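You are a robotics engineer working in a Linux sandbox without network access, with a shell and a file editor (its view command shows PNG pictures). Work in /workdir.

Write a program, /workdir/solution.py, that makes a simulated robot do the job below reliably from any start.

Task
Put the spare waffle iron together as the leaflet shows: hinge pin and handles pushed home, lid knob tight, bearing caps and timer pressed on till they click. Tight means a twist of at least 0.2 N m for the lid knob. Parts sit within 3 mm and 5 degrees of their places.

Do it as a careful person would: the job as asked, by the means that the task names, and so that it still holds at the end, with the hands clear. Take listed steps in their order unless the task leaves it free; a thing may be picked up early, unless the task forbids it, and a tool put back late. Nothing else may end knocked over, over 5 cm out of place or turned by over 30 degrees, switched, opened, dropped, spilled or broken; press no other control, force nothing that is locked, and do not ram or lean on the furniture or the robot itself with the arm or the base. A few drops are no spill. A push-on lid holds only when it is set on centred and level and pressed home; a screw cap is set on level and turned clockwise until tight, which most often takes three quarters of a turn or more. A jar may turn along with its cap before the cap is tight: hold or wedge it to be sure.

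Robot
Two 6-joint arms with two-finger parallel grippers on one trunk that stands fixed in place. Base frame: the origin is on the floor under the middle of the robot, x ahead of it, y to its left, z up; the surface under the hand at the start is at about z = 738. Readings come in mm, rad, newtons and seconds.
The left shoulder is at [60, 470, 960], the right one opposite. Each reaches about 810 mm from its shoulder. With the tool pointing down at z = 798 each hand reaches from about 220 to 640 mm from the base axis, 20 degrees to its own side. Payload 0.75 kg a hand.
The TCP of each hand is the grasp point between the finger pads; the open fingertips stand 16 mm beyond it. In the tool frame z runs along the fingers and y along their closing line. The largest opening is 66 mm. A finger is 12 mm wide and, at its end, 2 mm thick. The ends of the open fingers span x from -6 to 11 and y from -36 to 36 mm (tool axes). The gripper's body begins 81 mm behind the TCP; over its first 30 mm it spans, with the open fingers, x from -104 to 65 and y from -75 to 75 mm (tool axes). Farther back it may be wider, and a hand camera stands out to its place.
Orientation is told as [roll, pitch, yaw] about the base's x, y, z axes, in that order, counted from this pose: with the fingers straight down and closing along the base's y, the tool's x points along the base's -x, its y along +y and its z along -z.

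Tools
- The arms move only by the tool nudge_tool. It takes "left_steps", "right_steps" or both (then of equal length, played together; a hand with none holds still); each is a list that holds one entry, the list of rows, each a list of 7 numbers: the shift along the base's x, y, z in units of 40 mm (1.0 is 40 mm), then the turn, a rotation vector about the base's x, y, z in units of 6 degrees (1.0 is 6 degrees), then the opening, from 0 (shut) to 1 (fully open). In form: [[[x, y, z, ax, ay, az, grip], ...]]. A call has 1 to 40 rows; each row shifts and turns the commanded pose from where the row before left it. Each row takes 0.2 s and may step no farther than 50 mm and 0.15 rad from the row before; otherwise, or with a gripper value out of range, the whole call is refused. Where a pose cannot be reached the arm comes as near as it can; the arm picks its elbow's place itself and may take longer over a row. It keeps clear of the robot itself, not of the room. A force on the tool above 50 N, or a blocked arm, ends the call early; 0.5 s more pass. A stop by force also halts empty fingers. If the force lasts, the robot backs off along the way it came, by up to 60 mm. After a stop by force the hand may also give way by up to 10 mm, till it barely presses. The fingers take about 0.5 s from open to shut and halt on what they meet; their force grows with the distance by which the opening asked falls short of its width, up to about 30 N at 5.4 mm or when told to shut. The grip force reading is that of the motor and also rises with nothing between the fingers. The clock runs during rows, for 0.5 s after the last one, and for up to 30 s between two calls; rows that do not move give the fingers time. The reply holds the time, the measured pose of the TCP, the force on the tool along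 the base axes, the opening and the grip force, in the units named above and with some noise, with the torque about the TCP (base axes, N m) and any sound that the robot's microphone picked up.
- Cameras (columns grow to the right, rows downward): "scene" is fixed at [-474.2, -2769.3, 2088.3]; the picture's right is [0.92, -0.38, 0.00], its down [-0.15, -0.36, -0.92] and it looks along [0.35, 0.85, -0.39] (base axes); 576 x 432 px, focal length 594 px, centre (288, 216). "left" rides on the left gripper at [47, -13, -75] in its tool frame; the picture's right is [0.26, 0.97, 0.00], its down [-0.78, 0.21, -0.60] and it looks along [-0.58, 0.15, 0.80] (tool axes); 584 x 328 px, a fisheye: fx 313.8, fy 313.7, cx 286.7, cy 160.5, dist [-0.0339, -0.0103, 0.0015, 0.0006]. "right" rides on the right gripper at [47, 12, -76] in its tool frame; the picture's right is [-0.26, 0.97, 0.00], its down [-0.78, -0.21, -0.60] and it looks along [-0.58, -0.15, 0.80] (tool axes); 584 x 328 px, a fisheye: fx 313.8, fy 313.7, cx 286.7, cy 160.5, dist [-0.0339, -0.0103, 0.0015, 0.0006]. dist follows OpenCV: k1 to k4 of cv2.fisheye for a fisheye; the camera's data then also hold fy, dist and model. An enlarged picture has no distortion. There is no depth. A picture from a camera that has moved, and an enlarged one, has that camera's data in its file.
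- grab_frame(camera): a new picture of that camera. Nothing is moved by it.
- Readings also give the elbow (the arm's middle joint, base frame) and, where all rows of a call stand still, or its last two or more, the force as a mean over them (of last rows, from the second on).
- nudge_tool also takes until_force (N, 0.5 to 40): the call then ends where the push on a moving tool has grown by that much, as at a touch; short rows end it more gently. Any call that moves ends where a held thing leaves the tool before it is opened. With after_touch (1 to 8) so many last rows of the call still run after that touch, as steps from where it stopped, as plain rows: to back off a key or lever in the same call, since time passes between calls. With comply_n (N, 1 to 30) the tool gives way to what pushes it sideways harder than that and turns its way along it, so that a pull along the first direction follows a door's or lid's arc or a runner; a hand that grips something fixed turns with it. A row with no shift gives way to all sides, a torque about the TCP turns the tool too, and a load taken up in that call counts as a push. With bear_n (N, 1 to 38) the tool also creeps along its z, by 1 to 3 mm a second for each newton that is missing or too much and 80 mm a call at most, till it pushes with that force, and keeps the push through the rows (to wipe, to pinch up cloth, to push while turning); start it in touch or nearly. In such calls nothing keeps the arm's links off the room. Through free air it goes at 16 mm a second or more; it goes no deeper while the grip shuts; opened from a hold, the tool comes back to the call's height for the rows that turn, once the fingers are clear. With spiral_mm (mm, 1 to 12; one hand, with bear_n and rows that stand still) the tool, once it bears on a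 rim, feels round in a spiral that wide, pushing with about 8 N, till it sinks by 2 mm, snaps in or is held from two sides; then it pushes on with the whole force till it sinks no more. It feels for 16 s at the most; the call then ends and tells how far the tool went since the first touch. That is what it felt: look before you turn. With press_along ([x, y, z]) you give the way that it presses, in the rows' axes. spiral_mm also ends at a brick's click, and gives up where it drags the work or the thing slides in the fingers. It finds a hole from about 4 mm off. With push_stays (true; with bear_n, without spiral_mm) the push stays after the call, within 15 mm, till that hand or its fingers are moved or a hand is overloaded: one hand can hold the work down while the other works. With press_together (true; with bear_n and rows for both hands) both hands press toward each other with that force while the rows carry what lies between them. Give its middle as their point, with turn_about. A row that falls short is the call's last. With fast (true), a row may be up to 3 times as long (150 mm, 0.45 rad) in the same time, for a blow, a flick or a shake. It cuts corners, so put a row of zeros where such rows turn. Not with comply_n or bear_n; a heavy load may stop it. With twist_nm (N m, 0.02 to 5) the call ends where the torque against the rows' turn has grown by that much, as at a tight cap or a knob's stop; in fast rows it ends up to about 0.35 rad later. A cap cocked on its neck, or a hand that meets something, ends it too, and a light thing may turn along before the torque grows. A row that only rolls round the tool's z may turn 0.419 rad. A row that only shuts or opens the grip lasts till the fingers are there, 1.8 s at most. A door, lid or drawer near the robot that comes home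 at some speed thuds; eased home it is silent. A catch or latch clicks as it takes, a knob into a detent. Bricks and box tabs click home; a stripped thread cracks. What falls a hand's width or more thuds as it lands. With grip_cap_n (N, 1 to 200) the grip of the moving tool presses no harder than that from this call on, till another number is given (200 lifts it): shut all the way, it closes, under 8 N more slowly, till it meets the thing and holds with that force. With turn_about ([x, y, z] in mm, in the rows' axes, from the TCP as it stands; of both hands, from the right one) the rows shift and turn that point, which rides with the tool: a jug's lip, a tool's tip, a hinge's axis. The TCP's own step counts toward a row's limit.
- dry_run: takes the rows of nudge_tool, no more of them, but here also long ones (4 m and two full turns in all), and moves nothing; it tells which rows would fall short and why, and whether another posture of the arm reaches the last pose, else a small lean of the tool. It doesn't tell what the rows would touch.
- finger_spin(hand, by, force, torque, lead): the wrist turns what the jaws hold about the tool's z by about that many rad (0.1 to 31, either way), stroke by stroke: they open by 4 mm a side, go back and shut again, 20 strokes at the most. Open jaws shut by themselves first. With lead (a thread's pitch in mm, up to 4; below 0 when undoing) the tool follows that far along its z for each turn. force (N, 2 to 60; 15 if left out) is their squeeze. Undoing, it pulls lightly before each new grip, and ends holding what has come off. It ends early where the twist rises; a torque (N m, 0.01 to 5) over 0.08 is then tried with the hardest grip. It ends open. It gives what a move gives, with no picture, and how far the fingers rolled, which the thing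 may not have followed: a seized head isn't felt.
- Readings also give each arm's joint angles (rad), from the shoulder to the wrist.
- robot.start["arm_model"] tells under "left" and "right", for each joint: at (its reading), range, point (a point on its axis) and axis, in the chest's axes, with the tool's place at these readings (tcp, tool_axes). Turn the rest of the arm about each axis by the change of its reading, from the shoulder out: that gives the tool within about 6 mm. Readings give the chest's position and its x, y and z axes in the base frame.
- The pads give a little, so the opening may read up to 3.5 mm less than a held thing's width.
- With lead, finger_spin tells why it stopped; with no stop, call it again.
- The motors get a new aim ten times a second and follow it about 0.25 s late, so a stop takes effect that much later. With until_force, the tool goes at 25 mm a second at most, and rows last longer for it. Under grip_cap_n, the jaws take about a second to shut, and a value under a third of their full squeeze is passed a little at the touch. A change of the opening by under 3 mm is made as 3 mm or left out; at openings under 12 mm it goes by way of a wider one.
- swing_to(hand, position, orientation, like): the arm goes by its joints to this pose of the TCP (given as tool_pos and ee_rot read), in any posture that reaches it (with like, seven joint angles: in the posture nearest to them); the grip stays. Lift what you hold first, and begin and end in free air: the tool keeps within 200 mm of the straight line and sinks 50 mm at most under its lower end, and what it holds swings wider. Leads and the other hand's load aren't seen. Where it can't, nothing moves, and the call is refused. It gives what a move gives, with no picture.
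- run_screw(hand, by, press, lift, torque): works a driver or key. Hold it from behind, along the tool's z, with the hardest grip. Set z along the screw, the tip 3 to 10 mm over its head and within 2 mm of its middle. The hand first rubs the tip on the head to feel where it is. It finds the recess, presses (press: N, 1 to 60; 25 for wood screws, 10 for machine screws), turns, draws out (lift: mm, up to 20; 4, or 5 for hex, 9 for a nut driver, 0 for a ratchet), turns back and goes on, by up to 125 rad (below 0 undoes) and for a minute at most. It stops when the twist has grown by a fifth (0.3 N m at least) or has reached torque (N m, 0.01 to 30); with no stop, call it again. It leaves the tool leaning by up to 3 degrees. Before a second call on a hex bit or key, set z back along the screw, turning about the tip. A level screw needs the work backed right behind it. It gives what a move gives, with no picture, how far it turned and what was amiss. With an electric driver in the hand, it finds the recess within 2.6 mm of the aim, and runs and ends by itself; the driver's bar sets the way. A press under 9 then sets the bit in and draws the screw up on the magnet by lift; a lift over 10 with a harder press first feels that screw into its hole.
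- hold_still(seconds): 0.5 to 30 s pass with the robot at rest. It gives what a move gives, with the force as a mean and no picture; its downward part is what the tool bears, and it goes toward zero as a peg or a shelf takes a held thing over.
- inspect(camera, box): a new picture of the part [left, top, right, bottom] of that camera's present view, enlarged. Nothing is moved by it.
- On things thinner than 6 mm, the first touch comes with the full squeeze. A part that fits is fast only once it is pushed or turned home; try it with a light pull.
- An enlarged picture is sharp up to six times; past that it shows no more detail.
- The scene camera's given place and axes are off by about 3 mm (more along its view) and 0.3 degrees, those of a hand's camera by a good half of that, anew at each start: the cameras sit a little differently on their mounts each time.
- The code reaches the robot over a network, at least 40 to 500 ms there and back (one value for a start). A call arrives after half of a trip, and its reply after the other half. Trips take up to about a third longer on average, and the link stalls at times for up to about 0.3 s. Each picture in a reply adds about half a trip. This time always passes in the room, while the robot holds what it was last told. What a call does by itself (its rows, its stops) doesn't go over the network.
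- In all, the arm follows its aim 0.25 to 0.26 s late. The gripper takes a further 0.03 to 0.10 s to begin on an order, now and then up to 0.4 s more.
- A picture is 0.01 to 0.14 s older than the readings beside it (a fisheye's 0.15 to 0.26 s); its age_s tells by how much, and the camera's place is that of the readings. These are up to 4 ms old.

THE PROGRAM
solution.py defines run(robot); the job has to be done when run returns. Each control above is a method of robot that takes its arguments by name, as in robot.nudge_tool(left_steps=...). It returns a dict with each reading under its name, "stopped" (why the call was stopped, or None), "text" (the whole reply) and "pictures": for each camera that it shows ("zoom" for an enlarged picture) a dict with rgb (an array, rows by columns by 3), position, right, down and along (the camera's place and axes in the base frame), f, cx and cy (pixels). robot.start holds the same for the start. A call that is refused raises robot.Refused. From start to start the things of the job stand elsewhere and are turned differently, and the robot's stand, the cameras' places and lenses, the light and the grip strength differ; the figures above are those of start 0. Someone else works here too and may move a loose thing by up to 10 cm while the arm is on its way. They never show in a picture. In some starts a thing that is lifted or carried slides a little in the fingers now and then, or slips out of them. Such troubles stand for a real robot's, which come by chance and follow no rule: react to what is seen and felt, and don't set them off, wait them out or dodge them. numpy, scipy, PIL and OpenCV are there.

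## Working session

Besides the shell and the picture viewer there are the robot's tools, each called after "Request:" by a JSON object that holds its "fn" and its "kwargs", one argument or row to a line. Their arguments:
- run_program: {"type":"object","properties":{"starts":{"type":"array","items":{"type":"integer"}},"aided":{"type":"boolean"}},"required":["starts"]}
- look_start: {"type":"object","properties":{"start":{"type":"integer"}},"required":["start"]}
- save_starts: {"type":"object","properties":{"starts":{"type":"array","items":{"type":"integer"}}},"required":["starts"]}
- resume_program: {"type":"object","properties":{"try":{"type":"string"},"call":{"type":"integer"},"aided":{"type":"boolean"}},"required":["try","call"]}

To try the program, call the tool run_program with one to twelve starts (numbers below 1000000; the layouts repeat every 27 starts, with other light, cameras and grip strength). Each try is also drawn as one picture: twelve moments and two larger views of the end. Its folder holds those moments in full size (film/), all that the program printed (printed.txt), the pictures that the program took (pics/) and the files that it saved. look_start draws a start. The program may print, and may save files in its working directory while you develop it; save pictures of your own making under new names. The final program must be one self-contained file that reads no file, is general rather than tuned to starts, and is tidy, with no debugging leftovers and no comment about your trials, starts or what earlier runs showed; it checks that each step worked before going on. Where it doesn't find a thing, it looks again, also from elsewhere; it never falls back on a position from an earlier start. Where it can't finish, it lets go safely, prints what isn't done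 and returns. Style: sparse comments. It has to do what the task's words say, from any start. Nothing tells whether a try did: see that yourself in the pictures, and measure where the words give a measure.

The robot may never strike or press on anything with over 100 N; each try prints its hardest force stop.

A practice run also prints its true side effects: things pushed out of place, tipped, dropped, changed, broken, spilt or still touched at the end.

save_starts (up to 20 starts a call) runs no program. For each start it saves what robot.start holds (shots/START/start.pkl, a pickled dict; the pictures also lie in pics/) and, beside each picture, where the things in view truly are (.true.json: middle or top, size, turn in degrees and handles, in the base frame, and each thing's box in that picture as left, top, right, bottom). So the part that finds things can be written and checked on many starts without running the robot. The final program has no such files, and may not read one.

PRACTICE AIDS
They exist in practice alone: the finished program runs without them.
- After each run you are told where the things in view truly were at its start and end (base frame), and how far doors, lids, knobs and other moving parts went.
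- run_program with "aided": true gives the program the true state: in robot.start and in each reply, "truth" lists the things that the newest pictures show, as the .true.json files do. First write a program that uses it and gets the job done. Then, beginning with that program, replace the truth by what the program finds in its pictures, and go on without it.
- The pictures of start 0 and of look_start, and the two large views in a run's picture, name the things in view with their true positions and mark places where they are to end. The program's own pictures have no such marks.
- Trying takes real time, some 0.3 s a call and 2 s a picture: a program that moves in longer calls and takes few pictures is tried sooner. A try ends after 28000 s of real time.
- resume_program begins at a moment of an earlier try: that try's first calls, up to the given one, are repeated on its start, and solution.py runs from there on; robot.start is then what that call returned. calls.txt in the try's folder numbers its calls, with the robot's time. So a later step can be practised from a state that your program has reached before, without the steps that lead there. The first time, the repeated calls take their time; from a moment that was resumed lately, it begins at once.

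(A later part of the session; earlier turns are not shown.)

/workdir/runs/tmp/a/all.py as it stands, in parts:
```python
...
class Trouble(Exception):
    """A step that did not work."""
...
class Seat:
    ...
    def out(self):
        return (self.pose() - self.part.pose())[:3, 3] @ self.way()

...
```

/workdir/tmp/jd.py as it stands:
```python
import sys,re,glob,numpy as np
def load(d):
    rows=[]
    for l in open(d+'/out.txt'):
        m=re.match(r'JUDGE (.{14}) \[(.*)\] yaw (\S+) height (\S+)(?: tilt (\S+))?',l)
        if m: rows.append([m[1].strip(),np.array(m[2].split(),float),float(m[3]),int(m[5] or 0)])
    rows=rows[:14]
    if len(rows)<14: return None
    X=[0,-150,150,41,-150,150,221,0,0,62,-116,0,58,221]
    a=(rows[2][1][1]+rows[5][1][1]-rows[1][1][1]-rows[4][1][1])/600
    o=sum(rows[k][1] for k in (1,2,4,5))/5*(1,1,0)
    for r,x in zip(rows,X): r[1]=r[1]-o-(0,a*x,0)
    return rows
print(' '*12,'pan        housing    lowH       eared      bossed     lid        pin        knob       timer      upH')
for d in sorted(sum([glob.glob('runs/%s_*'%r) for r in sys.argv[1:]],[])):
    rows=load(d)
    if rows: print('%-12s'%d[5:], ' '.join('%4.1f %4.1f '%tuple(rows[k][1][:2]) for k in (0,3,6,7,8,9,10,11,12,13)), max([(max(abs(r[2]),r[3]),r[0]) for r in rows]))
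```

Request:
{"fn": "run_program", "kwargs": {
  "starts": [27,30,31,32,35,36,37,38,39,40,41,42],
  "aided": true
}}

```text
start 27: the program ran to its end; ended at 2381 s after 1393 calls; force stops 0; side effects: none; picture: runs/051_start27/film.png
truly, at the start (base frame, mm): waffle iron frame middle [591.0, -114.0, 790.0], turned -84.0 degrees; drip pan middle [762.0, -538.0, 754.0], turned -130.0 degrees; bearing block middle [337.0, -168.0, 758.0], turned -98.0 degrees; bearing block middle [457.0, -283.0, 758.0], turned 61.0 degrees; iron housing middle [337.0, 285.0, 762.0], turned 95.0 degrees; eared waffle grid middle [585.0, 185.0, 750.0], turned -87.0 degrees; bossed waffle grid middle [655.0, 441.0, 767.0], turned -12.0 degrees; iron lid middle [451.0, -560.0, 761.0], turned -77.0 degrees; hinge pin middle [332.0, -308.0, 748.0], turned -157.0 degrees; iron handle middle [393.0, -88.0, 748.0], turned -22.0 degrees; iron handle middle [699.0, -331.0, 748.0], turned -7.0 degrees; bearing cap middle [373.0, 3.0, 756.0], turned -58.0 degrees; bearing cap middle [272.0, -40.0, 756.0], turned 150.0 degrees; lid knob middle [310.0, -113.0, 748.0], turned -140.0 degrees; clip-on timer middle [423.0, -191.0, 748.0], turned -64.0 degrees
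truly, at the end (base frame, mm): waffle iron frame middle [385.0, -137.0, 790.0], turned -86.0 degrees; drip pan middle [385.0, -136.0, 772.0], turned -86.0 degrees; bearing block middle [374.0, 13.0, 850.0], turned -86.0 degrees; iron housing middle [389.0, -177.0, 868.0], turned -86.0 degrees; eared waffle grid middle [385.0, -136.0, 860.0], turned -85.0 degrees; iron lid middle [389.0, -198.0, 896.0], turned -86.0 degrees; hinge pin middle [363.0, -21.0, 883.0], turned -85.0 degrees; iron handle middle [402.0, -357.0, 863.0], turned -86.0 degrees; iron handle middle [401.0, -356.0, 895.0], turned -86.0 degrees; bearing cap middle [397.0, -287.0, 860.0], turned 93.0 degrees; bearing cap middle [374.0, 13.0, 860.0], turned 94.0 degrees; lid knob middle [385.0, -136.0, 919.0], turned 114.0 degrees; clip-on timer middle [389.0, -194.0, 919.0], turned -86.0 degrees
truly, parts that move: high chair tray turns from 0 (shut) to 95 (open) degrees: -0 at the start, -0 to -0 on the way, -0 at the end

start 30: the program ran to its end; ended at 2479 s after 1258 calls; force stops 0; side effects: none; picture: runs/051_start30/film.png
truly, at the start (base frame, mm): waffle iron frame middle [618.0, -188.0, 800.0], turned -90.0 degrees; drip pan middle [723.0, -656.0, 764.0], turned -155.0 degrees; bearing block middle [316.0, -112.0, 768.0], turned -37.0 degrees; bearing block middle [393.0, -385.0, 768.0], turned 3.0 degrees; iron housing middle [408.0, 216.0, 773.0], turned -91.0 degrees; eared waffle grid middle [636.0, 100.0, 761.0], turned -90.0 degrees; bossed waffle grid middle [674.0, 314.0, 777.0], turned 77.0 degrees; iron lid middle [388.0, -639.0, 771.0], turned -92.0 degrees; hinge pin middle [348.0, -264.0, 758.0], turned -71.0 degrees; iron handle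 middle [473.0, -294.0, 758.0], turned -78.0 degrees; iron handle middle [649.0, -466.0, 758.0], turned -37.0 degrees; bearing cap middle [447.0, -36.0, 766.0], turned -110.0 degrees; bearing cap middle [318.0, -356.0, 766.0], turned -24.0 degrees; lid knob middle [384.0, -97.0, 759.0], turned 172.0 degrees; clip-on timer middle [446.0, -193.0, 758.0], turned -122.0 degrees
truly, at the end (base frame, mm): waffle iron frame middle [396.0, -129.0, 800.0], turned -93.0 degrees; drip pan middle [397.0, -128.0, 782.0], turned -93.0 degrees; iron housing middle [394.0, -170.0, 879.0], turned -93.0 degrees; eared waffle grid middle [396.0, -129.0, 871.0], turned -93.0 degrees; bossed waffle grid middle [397.0, -129.0, 906.0], turned 36.0 degrees; iron lid middle [393.0, -191.0, 907.0], turned -93.0 degrees; hinge pin middle [388.0, -12.0, 894.0], turned -92.0 degrees; iron handle middle [385.0, -350.0, 874.0], turned -93.0 degrees; iron handle middle [385.0, -349.0, 906.0], turned -93.0 degrees; bearing cap middle [388.0, -279.0, 871.0], turned -93.0 degrees; bearing cap middle [404.0, 21.0, 871.0], turned -94.0 degrees; lid knob middle [397.0, -129.0, 929.0], turned 131.0 degrees; clip-on timer middle [393.0, -186.0, 929.0], turned -93.0 degrees
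truly, parts that move: high chair tray turns from 0 (shut) to 95 (open) degrees: -0 at the start, -0 to -0 on the way, -0 at the end

start 31: the program ran to its end; ended at 2860 s after 1408 calls; force stops 0; side effects: none; picture: runs/051_start31/film.png
truly, at the start (base frame, mm): waffle iron frame middle [683.0, -225.0, 796.0], turned -90.0 degrees; drip pan middle [757.0, -643.0, 760.0], turned -39.0 degrees; bearing block middle [353.0, -309.0, 764.0], turned -163.0 degrees; bearing block middle [529.0, -113.0, 764.0], turned -139.0 degrees; iron housing middle [426.0, 138.0, 768.0], turned -91.0 degrees; eared waffle grid middle [683.0, 103.0, 756.0], turned -88.0 degrees; bossed waffle grid middle [717.0, 330.0, 773.0], turned 2.0 degrees; iron lid middle [444.0, -664.0, 767.0], turned -90.0 degrees; hinge pin middle [490.0, -237.0, 754.0], turned -53.0 degrees; iron handle middle [487.0, -331.0, 754.0], turned -112.0 degrees; iron handle middle [578.0, -451.0, 754.0], turned -80.0 degrees; bearing cap middle [336.0, -138.0, 762.0], turned 174.0 degrees; bearing cap middle [436.0, -149.0, 762.0], turned 49.0 degrees; lid knob middle [382.0, -382.0, 754.0], turned 176.0 degrees; clip-on timer middle [711.0, -449.0, 754.0], turned 13.0 degrees
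truly, at the end (base frame, mm): waffle iron frame middle [416.0, -135.0, 796.0], turned -97.0 degrees; drip pan middle [415.0, -135.0, 778.0], turned -97.0 degrees; iron housing middle [412.0, -175.0, 874.0], turned -97.0 degrees; eared waffle grid middle [417.0, -134.0, 866.0], turned -97.0 degrees; bossed waffle grid middle [417.0, -133.0, 902.0], turned -50.0 degrees; iron lid middle [409.0, -196.0, 903.0], turned -97.0 degrees; hinge pin middle [418.0, -18.0, 889.0], turned -97.0 degrees; iron handle middle [389.0, -354.0, 870.0], turned -97.0 degrees; iron handle middle [388.0, -354.0, 901.0], turned -97.0 degrees; bearing cap middle [397.0, -284.0, 866.0], turned -97.0 degrees; bearing cap middle [436.0, 14.0, 866.0], turned 82.0 degrees; lid knob middle [417.0, -133.0, 925.0], turned -169.0 degrees; clip-on timer middle [409.0, -191.0, 925.0], turned -97.0 degrees
truly, parts that move: high chair tray turns from 0 (shut) to 95 (open) degrees: -0 at the start, -0 to -0 on the way, -0 at the end

start 32: the program ran to its end; ended at 2451 s after 1348 calls; force stops 0; side effects: none; picture: runs/051_start32/film.png
truly, at the start (base frame, mm): waffle iron frame middle [685.0, -141.0, 798.0], turned -92.0 degrees; drip pan middle [765.0, -563.0, 762.0], turned -6.0 degrees; bearing block middle [357.0, -62.0, 766.0], turned -157.0 degrees; bearing block middle [444.0, -127.0, 766.0], turned -57.0 degrees; iron housing middle [442.0, 226.0, 770.0], turned -93.0 degrees; eared waffle grid middle [694.0, 146.0, 758.0], turned -90.0 degrees; bossed waffle grid middle [755.0, 370.0, 775.0], turned -108.0 degrees; iron lid middle [437.0, -549.0, 769.0], turned -90.0 degrees; hinge pin middle [369.0, -215.0, 756.0], turned 131.0 degrees;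 iron handle middle [525.0, -297.0, 756.0], turned -90.0 degrees; iron handle middle [592.0, -437.0, 756.0], turned 3.0 degrees; bearing cap middle [455.0, -61.0, 764.0], turned 82.0 degrees; bearing cap middle [367.0, -131.0, 764.0], turned -114.0 degrees; lid knob middle [442.0, -187.0, 756.0], turned 5.0 degrees; clip-on timer middle [730.0, -376.0, 756.0], turned -122.0 degrees
truly, at the end (base frame, mm): waffle iron frame middle [440.0, -133.0, 798.0], turned -94.0 degrees; drip pan middle [439.0, -133.0, 780.0], turned 86.0 degrees; bearing block middle [450.0, 17.0, 858.0], turned 86.0 degrees; iron housing middle [437.0, -173.0, 876.0], turned -94.0 degrees; eared waffle grid middle [439.0, -132.0, 868.0], turned -94.0 degrees; iron lid middle [435.0, -194.0, 905.0], turned -94.0 degrees; hinge pin middle [433.0, -16.0, 891.0], turned -93.0 degrees; iron handle middle [425.0, -352.0, 903.0], turned -94.0 degrees; bearing cap middle [450.0, 16.0, 868.0], turned 86.0 degrees; lid knob middle [440.0, -132.0, 927.0], turned -3.0 degrees; clip-on timer middle [436.0, -190.0, 927.0], turned -93.0 degrees
truly, parts that move: high chair tray turns from 0 (shut) to 95 (open) degrees: -0 at the start, -0 to -0 on the way, -0 at the end

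start 35: the program ran to its end; ended at 2215 s after 1307 calls; force stops 0; side effects: none; picture: runs/051_start35/film.png
truly, at the start (base frame, mm): waffle iron frame middle [596.0, -124.0, 799.0], turned -95.0 degrees; drip pan middle [593.0, -562.0, 763.0], turned 85.0 degrees; bearing block middle [434.0, 21.0, 767.0], turned -16.0 degrees; bearing block middle [539.0, -391.0, 767.0], turned -44.0 degrees; iron housing middle [393.0, 274.0, 772.0], turned -93.0 degrees; eared waffle grid middle [634.0, 157.0, 760.0], turned -98.0 degrees; bossed waffle grid middle [763.0, 362.0, 776.0], turned -1.0 degrees; iron lid middle [369.0, -483.0, 770.0], turned -93.0 degrees; hinge pin middle [297.0, -215.0, 757.0], turned -74.0 degrees; iron handle middle [422.0, -241.0, 757.0], turned 26.0 degrees; iron handle middle [645.0, -434.0, 757.0], turned 174.0 degrees; bearing cap middle [320.0, -35.0, 765.0], turned 77.0 degrees; bearing cap middle [359.0, -147.0, 765.0], turned 33.0 degrees; lid knob middle [449.0, -45.0, 758.0], turned 159.0 degrees; clip-on timer middle [436.0, -150.0, 757.0], turned -24.0 degrees
truly, at the end (base frame, mm): waffle iron frame middle [364.0, -125.0, 799.0], turned -95.0 degrees; drip pan middle [364.0, -125.0, 781.0], turned 86.0 degrees; bearing block middle [377.0, 25.0, 859.0], turned 86.0 degrees; bearing block middle [352.0, -274.0, 859.0], turned 85.0 degrees; iron housing middle [361.0, -165.0, 878.0], turned -95.0 degrees; eared waffle grid middle [365.0, -124.0, 870.0], turned -95.0 degrees; iron lid middle [358.0, -187.0, 906.0], turned -95.0 degrees; hinge pin middle [360.0, -8.0, 893.0], turned -95.0 degrees; iron handle middle [347.0, -344.0, 873.0], turned -95.0 degrees; iron handle middle [344.0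, -345.0, 905.0], turned -95.0 degrees; bearing cap middle [352.0, -274.0, 870.0], turned 85.0 degrees; bearing cap middle [377.0, 25.0, 870.0], turned -94.0 degrees; lid knob middle [364.0, -125.0, 928.0], turned 104.0 degrees; clip-on timer middle [358.0, -183.0, 928.0], turned -95.0 degrees
truly, parts that move: high chair tray turns from 0 (shut) to 95 (open) degrees: -0 at the start, -0 to -0 on the way, -0 at the end

start 36: the program ran to its end; ended at 2430 s after 1288 calls; force stops 0; side effects: none; picture: runs/051_start36/film.png
truly, at the start (base frame, mm): waffle iron frame middle [596.0, -82.0, 788.0], turned -95.0 degrees; drip pan middle [670.0, -544.0, 752.0], turned 143.0 degrees; bearing block middle [257.0, -110.0, 756.0], turned 9.0 degrees; bearing block middle [425.0, -63.0, 756.0], turned 155.0 degrees; iron housing middle [377.0, 347.0, 761.0], turned -95.0 degrees; eared waffle grid middle [678.0, 252.0, 749.0], turned -89.0 degrees; bossed waffle grid middle [710.0, 470.0, 765.0], turned -9.0 degrees; iron lid middle [346.0, -464.0, 759.0], turned -94.0 degrees; hinge pin middle [262.0, -194.0, 746.0], turned 176.0 degrees; iron handle middle [640.0, -313.0, 746.0], turned 177.0 degrees; iron handle middle [532.0, -351.0, 746.0], turned 145.0 degrees; bearing cap middle [320.0, -166.0, 754.0], turned 28.0 degrees; bearing cap middle [409.0, 8.0, 754.0], turned 26.0 degrees; lid knob middle [346.0, -43.0, 747.0], turned 52.0 degrees; clip-on timer middle [424.0, -198.0, 746.0], turned 148.0 degrees
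truly, at the end (base frame, mm): waffle iron frame middle [356.0, -136.0, 788.0], turned -95.0 degrees; drip pan middle [356.0, -135.0, 770.0], turned -95.0 degrees; bearing block middle [369.0, 14.0, 848.0], turned -95.0 degrees; bearing block middle [345.0, -286.0, 848.0], turned -94.0 degrees; iron housing middle [354.0, -176.0, 867.0], turned -95.0 degrees; eared waffle grid middle [357.0, -135.0, 859.0], turned -94.0 degrees; bossed waffle grid middle [357.0, -134.0, 894.0], turned -77.0 degrees; iron lid middle [352.0, -197.0, 895.0], turned -95.0 degrees; hinge pin middle [353.0, -19.0, 882.0], turned -94.0 degrees; iron handle middle [339.0, -355.0, 893.0], turned -95.0 degrees; iron handle middle [340.0, -356.0, 862.0], turned -95.0 degrees; bearing cap middle [345.0, -286.0, 858.0], turned 86.0 degrees; bearing cap middle [368.0, 13.0, 858.0], turned -94.0 degrees; lid knob middle [357.0, -134.0, 917.0], turned 0.0 degrees; clip-on timer middle [352.0, -193.0, 917.0], turned -95.0 degrees
truly, parts that move: high chair tray turns from 0 (shut) to 95 (open) degrees: -0 at the start, -0 to -0 on the way, -0 at the end

start 37: the program ran to its end; ended at 2628 s after 1348 calls; force stops 0; side effects: none; picture: runs/051_start37/film.png
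truly, at the start (base frame, mm): waffle iron frame middle [622.0, -116.0, 789.0], turned -88.0 degrees; drip pan middle [774.0, -517.0, 753.0], turned 148.0 degrees; bearing block middle [470.0, -53.0, 757.0], turned 140.0 degrees; bearing block middle [434.0, -305.0, 757.0], turned 9.0 degrees; iron housing middle [382.0, 286.0, 762.0], turned -93.0 degrees; eared waffle grid middle [629.0, 202.0, 750.0], turned -88.0 degrees; bossed waffle grid middle [672.0, 433.0, 766.0], turned 49.0 degrees; iron lid middle [403.0, -538.0, 760.0], turned -89.0 degrees; hinge pin middle [323.0, -221.0, 747.0], turned -42.0 degrees; iron handle middle [453.0, -241.0, 747.0], turned -151.0 degrees; iron handle middle [548.0, -366.0, 747.0], turned 121.0 degrees; bearing cap middle [337.0, -303.0, 755.0], turned -121.0 degrees; bearing cap middle [409.0, -48.0, 755.0], turned -20.0 degrees; lid knob middle [315.0, -43.0, 748.0], turned 18.0 degrees; clip-on timer middle [459.0, -153.0, 747.0], turned -95.0 degrees
truly, at the end (base frame, mm): waffle iron frame middle [389.0, -125.0, 789.0], turned -87.0 degrees; drip pan middle [390.0, -124.0, 771.0], turned 93.0 degrees; bearing block middle [382.0, 25.0, 849.0], turned -87.0 degrees; iron housing middle [392.0, -165.0, 868.0], turned -87.0 degrees; eared waffle grid middle [390.0, -123.0, 860.0], turned -87.0 degrees; bossed waffle grid middle [389.0, -123.0, 895.0], turned -28.0 degrees; iron lid middle [393.0, -186.0, 896.0], turned -87.0 degrees; hinge pin middle [371.0, -8.0, 883.0], turned -87.0 degrees; iron handle middle [400.0, -345.0, 863.0], turned -87.0 degrees; iron handle middle [400.0, -344.0, 895.0], turned -87.0 degrees; bearing cap middle [396.0, -275.0, 860.0], turned -87.0 degrees; bearing cap middle [382.0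, 25.0, 860.0], turned 93.0 degrees; lid knob middle [389.0, -123.0, 918.0], turned 23.0 degrees; clip-on timer middle [392.0, -181.0, 918.0], turned -87.0 degrees
truly, parts that move: high chair tray turns from 0 (shut) to 95 (open) degrees: -0 at the start, -0 to -0 on the way, -0 at the end

start 38: the program ran to its end; ended at 2405 s after 1320 calls; force stops 0; side effects: none; picture: runs/051_start38/film.png
truly, at the start (base frame, mm): waffle iron frame middle [592.0, -108.0, 789.0], turned -97.0 degrees; drip pan middle [651.0, -575.0, 753.0], turned -82.0 degrees; bearing block middle [302.0, -20.0, 757.0], turned 62.0 degrees; bearing block middle [358.0, 30.0, 757.0], turned -86.0 degrees; iron housing middle [389.0, 272.0, 761.0], turned -95.0 degrees; eared waffle grid middle [658.0, 193.0, 749.0], turned -97.0 degrees; bossed waffle grid middle [679.0, 437.0, 766.0], turned 131.0 degrees; iron lid middle [333.0, -493.0, 760.0], turned -99.0 degrees; hinge pin middle [556.0, -382.0, 747.0], turned -90.0 degrees; iron handle middle [425.0, -146.0, 747.0], turned -123.0 degrees; iron handle middle [441.0, 6.0, 747.0], turned 128.0 degrees; bearing cap middle [352.0, -181.0, 755.0], turned -166.0 degrees; bearing cap middle [284.0, -104.0, 755.0], turned 87.0 degrees; lid knob middle [434.0, -250.0, 747.0], turned -80.0 degrees; clip-on timer middle [367.0, -246.0, 747.0], turned -11.0 degrees
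truly, at the end (base frame, mm): waffle iron frame middle [345.0, -127.0, 789.0], turned -95.0 degrees; drip pan middle [344.0, -126.0, 771.0], turned 85.0 degrees; bearing block middle [358.0, 23.0, 849.0], turned 85.0 degrees; bearing block middle [331.0, -276.0, 849.0], turned 85.0 degrees; iron housing middle [341.0, -167.0, 867.0], turned -95.0 degrees; eared waffle grid middle [345.0, -125.0, 859.0], turned -95.0 degrees; bossed waffle grid middle [344.0, -125.0, 894.0], turned 45.0 degrees; iron lid middle [339.0, -188.0, 895.0], turned -95.0 degrees; hinge pin middle [342.0, -9.0, 882.0], turned -95.0 degrees; iron handle middle [325.0, -346.0, 862.0], turned -95.0 degrees; iron handle middle [324.0, -347.0, 894.0], turned -95.0 degrees; bearing cap middle [358.0, 23.0, 859.0], turned -95.0 degrees; bearing cap middle [331.0, -276.0, 859.0], turned 86.0 degrees; lid knob middle [344.0, -125.0, 918.0], turned -88.0 degrees; clip-on timer middle [339.0, -183.0, 917.0], turned -95.0 degrees
truly, parts that move: high chair tray turns from 0 (shut) to 95 (open) degrees: -0 at the start, -0 to -0 on the way, -0 at the end

start 39: the program ran to its end; ended at 2302 s after 1241 calls; force stops 0; side effects: none; picture: runs/051_start39/film.png
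truly, at the start (base frame, mm): waffle iron frame middle [589.0, -144.0, 799.0], turned -88.0 degrees; drip pan middle [749.0, -562.0, 763.0], turned -166.0 degrees; bearing block middle [378.0, -48.0, 767.0], turned 10.0 degrees; bearing block middle [435.0, -47.0, 767.0], turned 151.0 degrees; iron housing middle [359.0, 249.0, 771.0], turned -89.0 degrees; eared waffle grid middle [603.0, 139.0, 759.0], turned -89.0 degrees; bossed waffle grid middle [649.0, 350.0, 776.0], turned 77.0 degrees; iron lid middle [402.0, -597.0, 770.0], turned -89.0 degrees; hinge pin middle [386.0, -212.0, 757.0], turned -64.0 degrees; iron handle middle [655.0, -377.0, 757.0], turned 126.0 degrees; iron handle middle [537.0, -350.0, 757.0], turned 175.0 degrees; bearing cap middle [313.0, -5.0, 765.0], turned -103.0 degrees; bearing cap middle [375.0, -141.0, 765.0], turned -90.0 degrees; lid knob middle [296.0, -170.0, 757.0], turned 34.0 degrees; clip-on timer middle [438.0, -332.0, 757.0], turned -130.0 degrees
truly, at the end (base frame, mm): waffle iron frame middle [379.0, -135.0, 799.0], turned -88.0 degrees; drip pan middle [378.0, -135.0, 781.0], turned -88.0 degrees; bearing block middle [375.0, 15.0, 859.0], turned 92.0 degrees; iron housing middle [381.0, -175.0, 877.0], turned -88.0 degrees; eared waffle grid middle [379.0, -134.0, 869.0], turned -88.0 degrees; bossed waffle grid middle [379.0, -134.0, 904.0], turned 16.0 degrees; iron lid middle [382.0, -196.0, 905.0], turned -88.0 degrees; hinge pin middle [363.0, -18.0, 892.0], turned -88.0 degrees; bearing cap middle [374.0, 15.0, 869.0], turned -88.0 degrees; bearing cap middle [384.0, -285.0, 869.0], turned -88.0 degrees; lid knob middle [379.0, -134.0, 928.0], turned 19.0 degrees
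truly, parts that move: high chair tray turns from 0 (shut) to 95 (open) degrees: -0 at the start, -0 to -0 on the way, -0 at the end

start 40: the program ran to its end; ended at 2711 s after 1482 calls; force stops 0; side effects: none; picture: runs/051_start40/film.png
truly, at the start (base frame, mm): waffle iron frame middle [633.0, -177.0, 790.0], turned -85.0 degrees; drip pan middle [763.0, -588.0, 754.0], turned -129.0 degrees; bearing block middle [305.0, -209.0, 758.0], turned -22.0 degrees; bearing block middle [373.0, -333.0, 758.0], turned -60.0 degrees; iron housing middle [369.0, 228.0, 762.0], turned -86.0 degrees; eared waffle grid middle [611.0, 140.0, 750.0], turned -84.0 degrees; bossed waffle grid middle [661.0, 380.0, 767.0], turned -31.0 degrees; iron lid middle [443.0, -563.0, 761.0], turned -82.0 degrees; hinge pin middle [308.0, -316.0, 748.0], turned 160.0 degrees; iron handle middle [406.0, -257.0, 748.0], turned -178.0 degrees; iron handle middle [592.0, -545.0, 748.0], turned 104.0 degrees; bearing cap middle [316.0, -142.0, 756.0], turned 10.0 degrees; bearing cap middle [388.0, -58.0, 756.0], turned 62.0 degrees; lid knob middle [474.0, -69.0, 748.0], turned -22.0 degrees; clip-on timer middle [442.0, -328.0, 748.0], turned 156.0 degrees
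truly, at the end (base frame, mm): waffle iron frame middle [369.0, -136.0, 790.0], turned -87.0 degrees; drip pan middle [369.0, -136.0, 772.0], turned -86.0 degrees; iron housing middle [372.0, -176.0, 868.0], turned -87.0 degrees; eared waffle grid middle [369.0, -135.0, 860.0], turned -86.0 degrees; iron lid middle [373.0, -198.0, 897.0], turned -86.0 degrees; hinge pin middle [348.0, -20.0, 883.0], turned -87.0 degrees; iron handle middle [383.0, -356.0, 864.0], turned -87.0 degrees; iron handle middle [383.0, -356.0, 895.0], turned -86.0 degrees; bearing cap middle [360.0, 14.0, 860.0], turned -85.0 degrees; bearing cap middle [378.0, -285.0, 860.0], turned -87.0 degrees; lid knob middle [368.0, -135.0, 919.0], turned -12.0 degrees; clip-on timer middle [373.0, -193.0, 919.0], turned -86.0 degrees
truly, parts that move: high chair tray turns from 0 (shut) to 95 (open) degrees: -0 at the start, -0 to -0 on the way, -0 at the end

start 41: the program ran to its end; ended at 2814 s after 1571 calls; force stops 0; side effects: none; picture: runs/051_start41/film.png
truly, at the start (base frame, mm): waffle iron frame middle [562.0, -203.0, 787.0], turned -97.0 degrees; drip pan middle [676.0, -688.0, 751.0], turned -101.0 degrees; bearing block middle [422.0, -159.0, 755.0], turned 1.0 degrees; bearing block middle [417.0, -86.0, 755.0], turned 68.0 degrees; iron housing middle [370.0, 194.0, 760.0], turned -95.0 degrees; eared waffle grid middle [596.0, 79.0, 748.0], turned -96.0 degrees; bossed waffle grid middle [667.0, 306.0, 764.0], turned 24.0 degrees; iron lid middle [292.0, -599.0, 758.0], turned -92.0 degrees; hinge pin middle [286.0, -304.0, 745.0], turned 102.0 degrees; iron handle middle [392.0, -350.0, 745.0], turned -68.0 degrees; bearing cap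 middle [347.0, -110.0, 753.0], turned -72.0 degrees; bearing cap middle [282.0, -64.0, 753.0], turned 158.0 degrees; lid knob middle [250.0, -214.0, 746.0], turned -148.0 degrees; clip-on timer middle [351.0, -236.0, 745.0], turned -64.0 degrees
truly, at the end (base frame, mm): waffle iron frame middle [346.0, -130.0, 787.0], turned -99.0 degrees; drip pan middle [346.0, -129.0, 769.0], turned 80.0 degrees; bearing block middle [321.0, -277.0, 847.0], turned -99.0 degrees; iron housing middle [339.0, -169.0, 866.0], turned -99.0 degrees; eared waffle grid middle [347.0, -128.0, 858.0], turned -99.0 degrees; bossed waffle grid middle [346.0, -128.0, 893.0], turned -35.0 degrees; iron lid middle [335.0, -189.0, 894.0], turned -100.0 degrees; hinge pin middle [352.0, -12.0, 881.0], turned -99.0 degrees; iron handle middle [310.0, -347.0, 861.0], turned -99.0 degrees; iron handle middle [308.0, -346.0, 893.0], turned -100.0 degrees; bearing cap middle [321.0, -277.0, 858.0], turned -100.0 degrees; bearing cap middle [371.0, 18.0, 858.0], turned 81.0 degrees; lid knob middle [346.0, -128.0, 917.0], turned -179.0 degrees; clip-on timer middle [336.0, -185.0, 916.0], turned -100.0 degrees
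truly, parts that move: high chair tray turns from 0 (shut) to 95 (open) degrees: -0 at the start, -0 to -0 on the way, -0 at the end

start 42: the program ran to its end; ended at 2407 s after 1338 calls; force stops 0; side effects: none; picture: runs/051_start42/film.png
truly, at the start (base frame, mm): waffle iron frame middle [599.0, -188.0, 802.0], turned -92.0 degrees; drip pan middle [612.0, -657.0, 766.0], turned 86.0 degrees; bearing block middle [346.0, -79.0, 770.0], turned 35.0 degrees; bearing block middle [415.0, -76.0, 770.0], turned -136.0 degrees; iron housing middle [388.0, 190.0, 774.0], turned -92.0 degrees; eared waffle grid middle [630.0, 132.0, 762.0], turned -91.0 degrees; bossed waffle grid middle [695.0, 332.0, 779.0], turned -88.0 degrees; iron lid middle [367.0, -593.0, 773.0], turned -92.0 degrees; hinge pin middle [434.0, -179.0, 760.0], turned -155.0 degrees; iron handle middle [446.0, -328.0, 760.0], turned -84.0 degrees; iron handle middle [522.0, -450.0, 760.0], turned -85.0 degrees; bearing cap middle [297.0, -162.0, 768.0], turned -23.0 degrees; bearing cap middle [366.0, -326.0, 768.0], turned 15.0 degrees; lid knob middle [367.0, -217.0, 760.0], turned 160.0 degrees; clip-on timer middle [293.0, -316.0, 760.0], turned -162.0 degrees
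truly, at the end (base frame, mm): waffle iron frame middle [370.0, -123.0, 802.0], turned -95.0 degrees; drip pan middle [370.0, -122.0, 784.0], turned -95.0 degrees; bearing block middle [357.0, -273.0, 862.0], turned -95.0 degrees; bearing block middle [383.0, 27.0, 862.0], turned 85.0 degrees; iron housing middle [367.0, -164.0, 880.0], turned -95.0 degrees; eared waffle grid middle [370.0, -122.0, 872.0], turned -95.0 degrees; bossed waffle grid middle [370.0, -121.0, 907.0], turned -140.0 degrees; iron lid middle [364.0, -185.0, 908.0], turned -95.0 degrees; hinge pin middle [365.0, -6.0, 895.0], turned -95.0 degrees; iron handle middle [351.0, -343.0, 875.0], turned -95.0 degrees; iron handle middle [351.0, -343.0, 907.0], turned -95.0 degrees; bearing cap middle [357.0, -273.0, 872.0], turned 86.0 degrees; bearing cap middle [383.0, 26.0, 872.0], turned -95.0 degrees; lid knob middle [370.0, -121.0, 931.0], turned 170.0 degrees; clip-on timer middle [365.0, -180.0, 930.0], turned -95.0 degrees
truly, parts that move: high chair tray turns from 0 (shut) to 95 (open) degrees: -0 at the start, -0 to -0 on the way, -0 at the end
```

```bash
cd /workdir; cat > tmp/sum.sh <<'E'
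for d in /workdir/runs/$1_*; do echo "== $(basename $d) $(awk '/^#### attempt/{s=$3} /heard/{match($0,/heard.: .[a-z, ]*/); printf "%s:%s ", substr(s,6), substr($0,RSTART+9,RLENGTH-9)}' $d/out.txt)"; grep -E "^(TROUBLE|LOST|FAILED|TRUTH|ROLLED|Traceback)" $d/out.txt | sed "s/Trouble('//;s/')//;s/<lambda> //;s/do_step //" | cut -c1-150; done
E
bash tmp/sum.sh 051; python tmp/jd.py 051
```

```text
== 051_start27 4:snap 5:snap 12:snap 14:pop 14:snap 
LOST c66 drip pan
TRUTH pull bearing cap False
TRUTH pull bearing cap True
TRUTH pull timer True
== 051_start30 4:snap 5:snap 12:snap 
ROLLED 1
TRUTH c1212 [(8, [882.0, 906.0])] est (0.1 -0.4 -0.3 | -1.7 -0.9 1.0)
TRUTH c1257 [(2, [882.0, 905.0])] est (-0.2 -0.6 -0.3 | 1.3 1.8 0.7)
== 051_start31 4:snap 5:snap 12:snap 
LOST c63 drip pan
TROUBLE c365 no free way for the right hand | fit_pan lay_on install line_up make_way travel
TROUBLE c767 the eared grid slipped out | fit_eared stage_eared slide glide send send
LOST c821 eared grid
TROUBLE c821 the eared grid slipped out | fit_eared bring_by_both carry send send
TROUBLE c904 the eared grid slipped out | fit_eared bring_by_both carry send send
== 051_start32 4:snap 5:snap 12:snap 
LOST c66 hinge pin
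LOST c69 drip pan
TROUBLE c342 the drip pan is too far out to be lifted | fit_pan lay_on install fetch take take lift slide_nearer
TROUBLE c358 the fingers missed the handle | clear_spot park shift_to take take grasp
TROUBLE c362 the handle has moved | clear_spot park shift_to take take reach_for
TROUBLE c826 the bossed grid is too far out to be lifted | fit_bossed reach_across take take lift slide_nearer
TRUTH pull bearing cap True
TRUTH pull bearing cap True
TRUTH pull timer True
== 051_start35 4:snap 5:snap 12:snap 14:pop 14:snap 
LOST c152 hinge pin
TROUBLE c152 the hinge pin is not where it was | prepare park shift_to take take reach_for sight
TROUBLE c813 the bossed grid is too far out to be lifted | fit_bossed reach_across take take lift slide_nearer
TRUTH pull bearing cap False
TRUTH pull bearing cap True
TRUTH pull timer True
== 051_start36 4:snap 5:snap 12:snap 
LOST c85 bossed grid
ROLLED 1
TRUTH c1224 [(8, [869.0, 894.0])] est (-0.4 -0.2 0.0 | 0.1 1.6 0.1)
TRUTH c1287 [(1, [871.0, 893.0])] est (-0.1 0.6 -0.0 | 0.8 1.1 0.7)
== 051_start37 4:snap 5:snap 12:snap 
LOST c62 drip pan
LOST c81 drip pan
LOST c97 drip pan
TROUBLE c806 the eared grid slipped out | fit_eared bring_by_both carry send send
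ROLLED -1
TRUTH c1324 [(10, [871.0, 895.0])] est (-0.4 -0.6 -0.4 | -1.8 0.1 0.3)
TRUTH c1347 [(1, [872.0, 894.0])] est (-0.1 -0.0 0.0 | -1.2 1.3 1.3)
== 051_start38 4:snap 5:snap 12:snap 
ROLLED 1
TRUTH c1297 [(11, [870.0, 895.0])] est (-0.2 0.1 -0.3 | 0.0 0.4 0.5)
TRUTH c1319 [(1, [871.0, 893.0])] est (0.1 0.9 -0.1 | 0.4 1.0 1.1)
== 051_start39 4:snap 5:snap 12:snap 
LOST c63 hinge pin
TROUBLE c164 the fingers missed the hinge pin | prepare park shift_to take take grasp
LOST c166 hinge pin
TROUBLE c166 the hinge pin is not where it was | prepare park shift_to take take reach_for sight
ROLLED 1
TRUTH c1236 [(2, [881.0, 903.0])] est (-0.3 0.5 -0.3 | -0.4 1.3 0.8)
TRUTH c1240 [(2, [881.0, 903.0])] est (-0.2 0.5 -0.1 | -0.6 2.5 1.4)
== 051_start40 4:snap 5:snap 12:snap 14:pop 14:snap 14:pop 14:snap 
LOST c62 drip pan
TROUBLE c806 the eared grid slipped out | fit_eared stage_eared slide glide send send
TROUBLE c811 the eared grid has moved | fit_eared stage_eared slide reach_for
TROUBLE c835 the hands do not both get at the eared grid | fit_eared bring_by_both
TRUTH pull bearing cap False
TRUTH pull bearing cap False
TRUTH pull timer True
== 051_start41 4:snap 5:snap 12:snap 
== 051_start42 4:snap 5:snap 12:snap 
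LOST c1130 handle
TROUBLE c1130 the handle is not where it was | fit_handle install fetch take take reach_for sight
ROLLED 1
TRUTH c1296 [(8, [883.0, 908.0])] est (-0.4 -0.2 -0.4 | -0.5 1.0 0.4)
TRUTH c1337 [(1, [884.0, 906.0])] est (0.0 -0.3 -0.2 | -0.4 2.3 1.5)
             pan        housing    lowH       eared      bossed     lid        pin        knob       timer      upH
051_start27   1.0 -0.1  -0.8  1.2  -0.3  2.6  -0.9  1.1  -1.0  0.1  -1.3  0.7  -1.3 -0.8  -1.0  0.1  -1.6  0.1  -1.4  0.7  (1.0, 'hinge pin')
051_start30   1.0 -0.9  -1.0  0.1  -0.8  0.5  -1.1  1.0  -1.1  1.0  -1.5  0.2  -0.6  0.0  -1.1  1.0  -0.8  0.0  -1.8  0.4  (1, 'hinge pin')
051_start31  -0.3  1.7  -0.9  1.3  -0.5 -0.7  -1.2  1.5  -2.2  1.4  -1.2  0.8  -0.5  2.1  -2.2  1.4  -1.4  0.2  -0.4 -1.7  (1, 'hinge pin')
051_start32   0.2  0.0  -0.8  0.8  -0.3  0.4   0.2  0.0  -0.9  0.9  -1.2  0.3  -0.2 -0.1  -0.9  0.9  -0.4 -0.0  -1.3  0.3  (2, 'hinge pin')
051_start35   0.2  0.4  -0.7  0.8  -1.2  1.8  -1.9  1.3  -1.9  1.3  -2.1  0.5  -1.0 -0.4  -1.9  1.3  -1.4  1.1  -2.2  1.7  (1.0, 'hinge pin')
051_start36  -0.9 -0.7  -1.0  1.8  -0.4  1.9  -2.1  1.2  -3.1  1.2  -1.3  0.5  -1.3  0.6  -3.1  1.2  -1.6  1.1  -1.4  1.8  (2, 'hinge pin')
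051_start37   1.1 -1.7  -0.8  0.2  -0.6 -1.2  -1.8  0.4  -1.9 -0.6  -2.2  0.2  -1.7  0.5  -1.9 -0.6  -1.5 -0.6  -1.6 -1.2  (1, 'hinge pin')
051_start38  -1.1 -1.1  -1.0 -0.5  -1.3 -0.8  -2.2 -0.2  -2.1 -1.2  -2.4 -0.8  -1.5 -0.4  -2.1 -1.2  -1.7 -1.1  -1.2 -1.8  (1, 'hinge pin')
051_start39   0.0  1.2  -0.9  0.7  -0.8 -0.2  -1.0  0.2  -1.0  0.2  -1.4  0.9  -1.5  1.7  -1.0  0.2  -1.7  0.1  -1.8 -0.2  (1, 'hinge pin')
051_start40   0.3 -0.5  -0.6  0.3  -1.3  1.2  -0.7 -0.4  -1.7 -0.4  -1.1  0.1  -0.6 -0.9  -1.7 -0.4  -0.3  0.3  -0.2  2.1  (1.0, 'timer')
051_start41  -1.6 -0.5  -2.0 -1.5  -1.6 -3.9  -2.7  0.4  -2.5 -0.6  -3.1 -2.5  -2.1  1.2  -2.5 -0.6  -2.4 -2.1  -2.3 -6.0  (1.0, 'timer')
051_start42  -1.0 -0.1  -0.9  0.5  -0.2  0.1  -2.1  0.8  -2.1  0.8  -1.3  0.3  -1.2 -1.2  -2.1  0.8  -0.5 -0.0  -1.2  0.0  (1, 'hinge pin')
```

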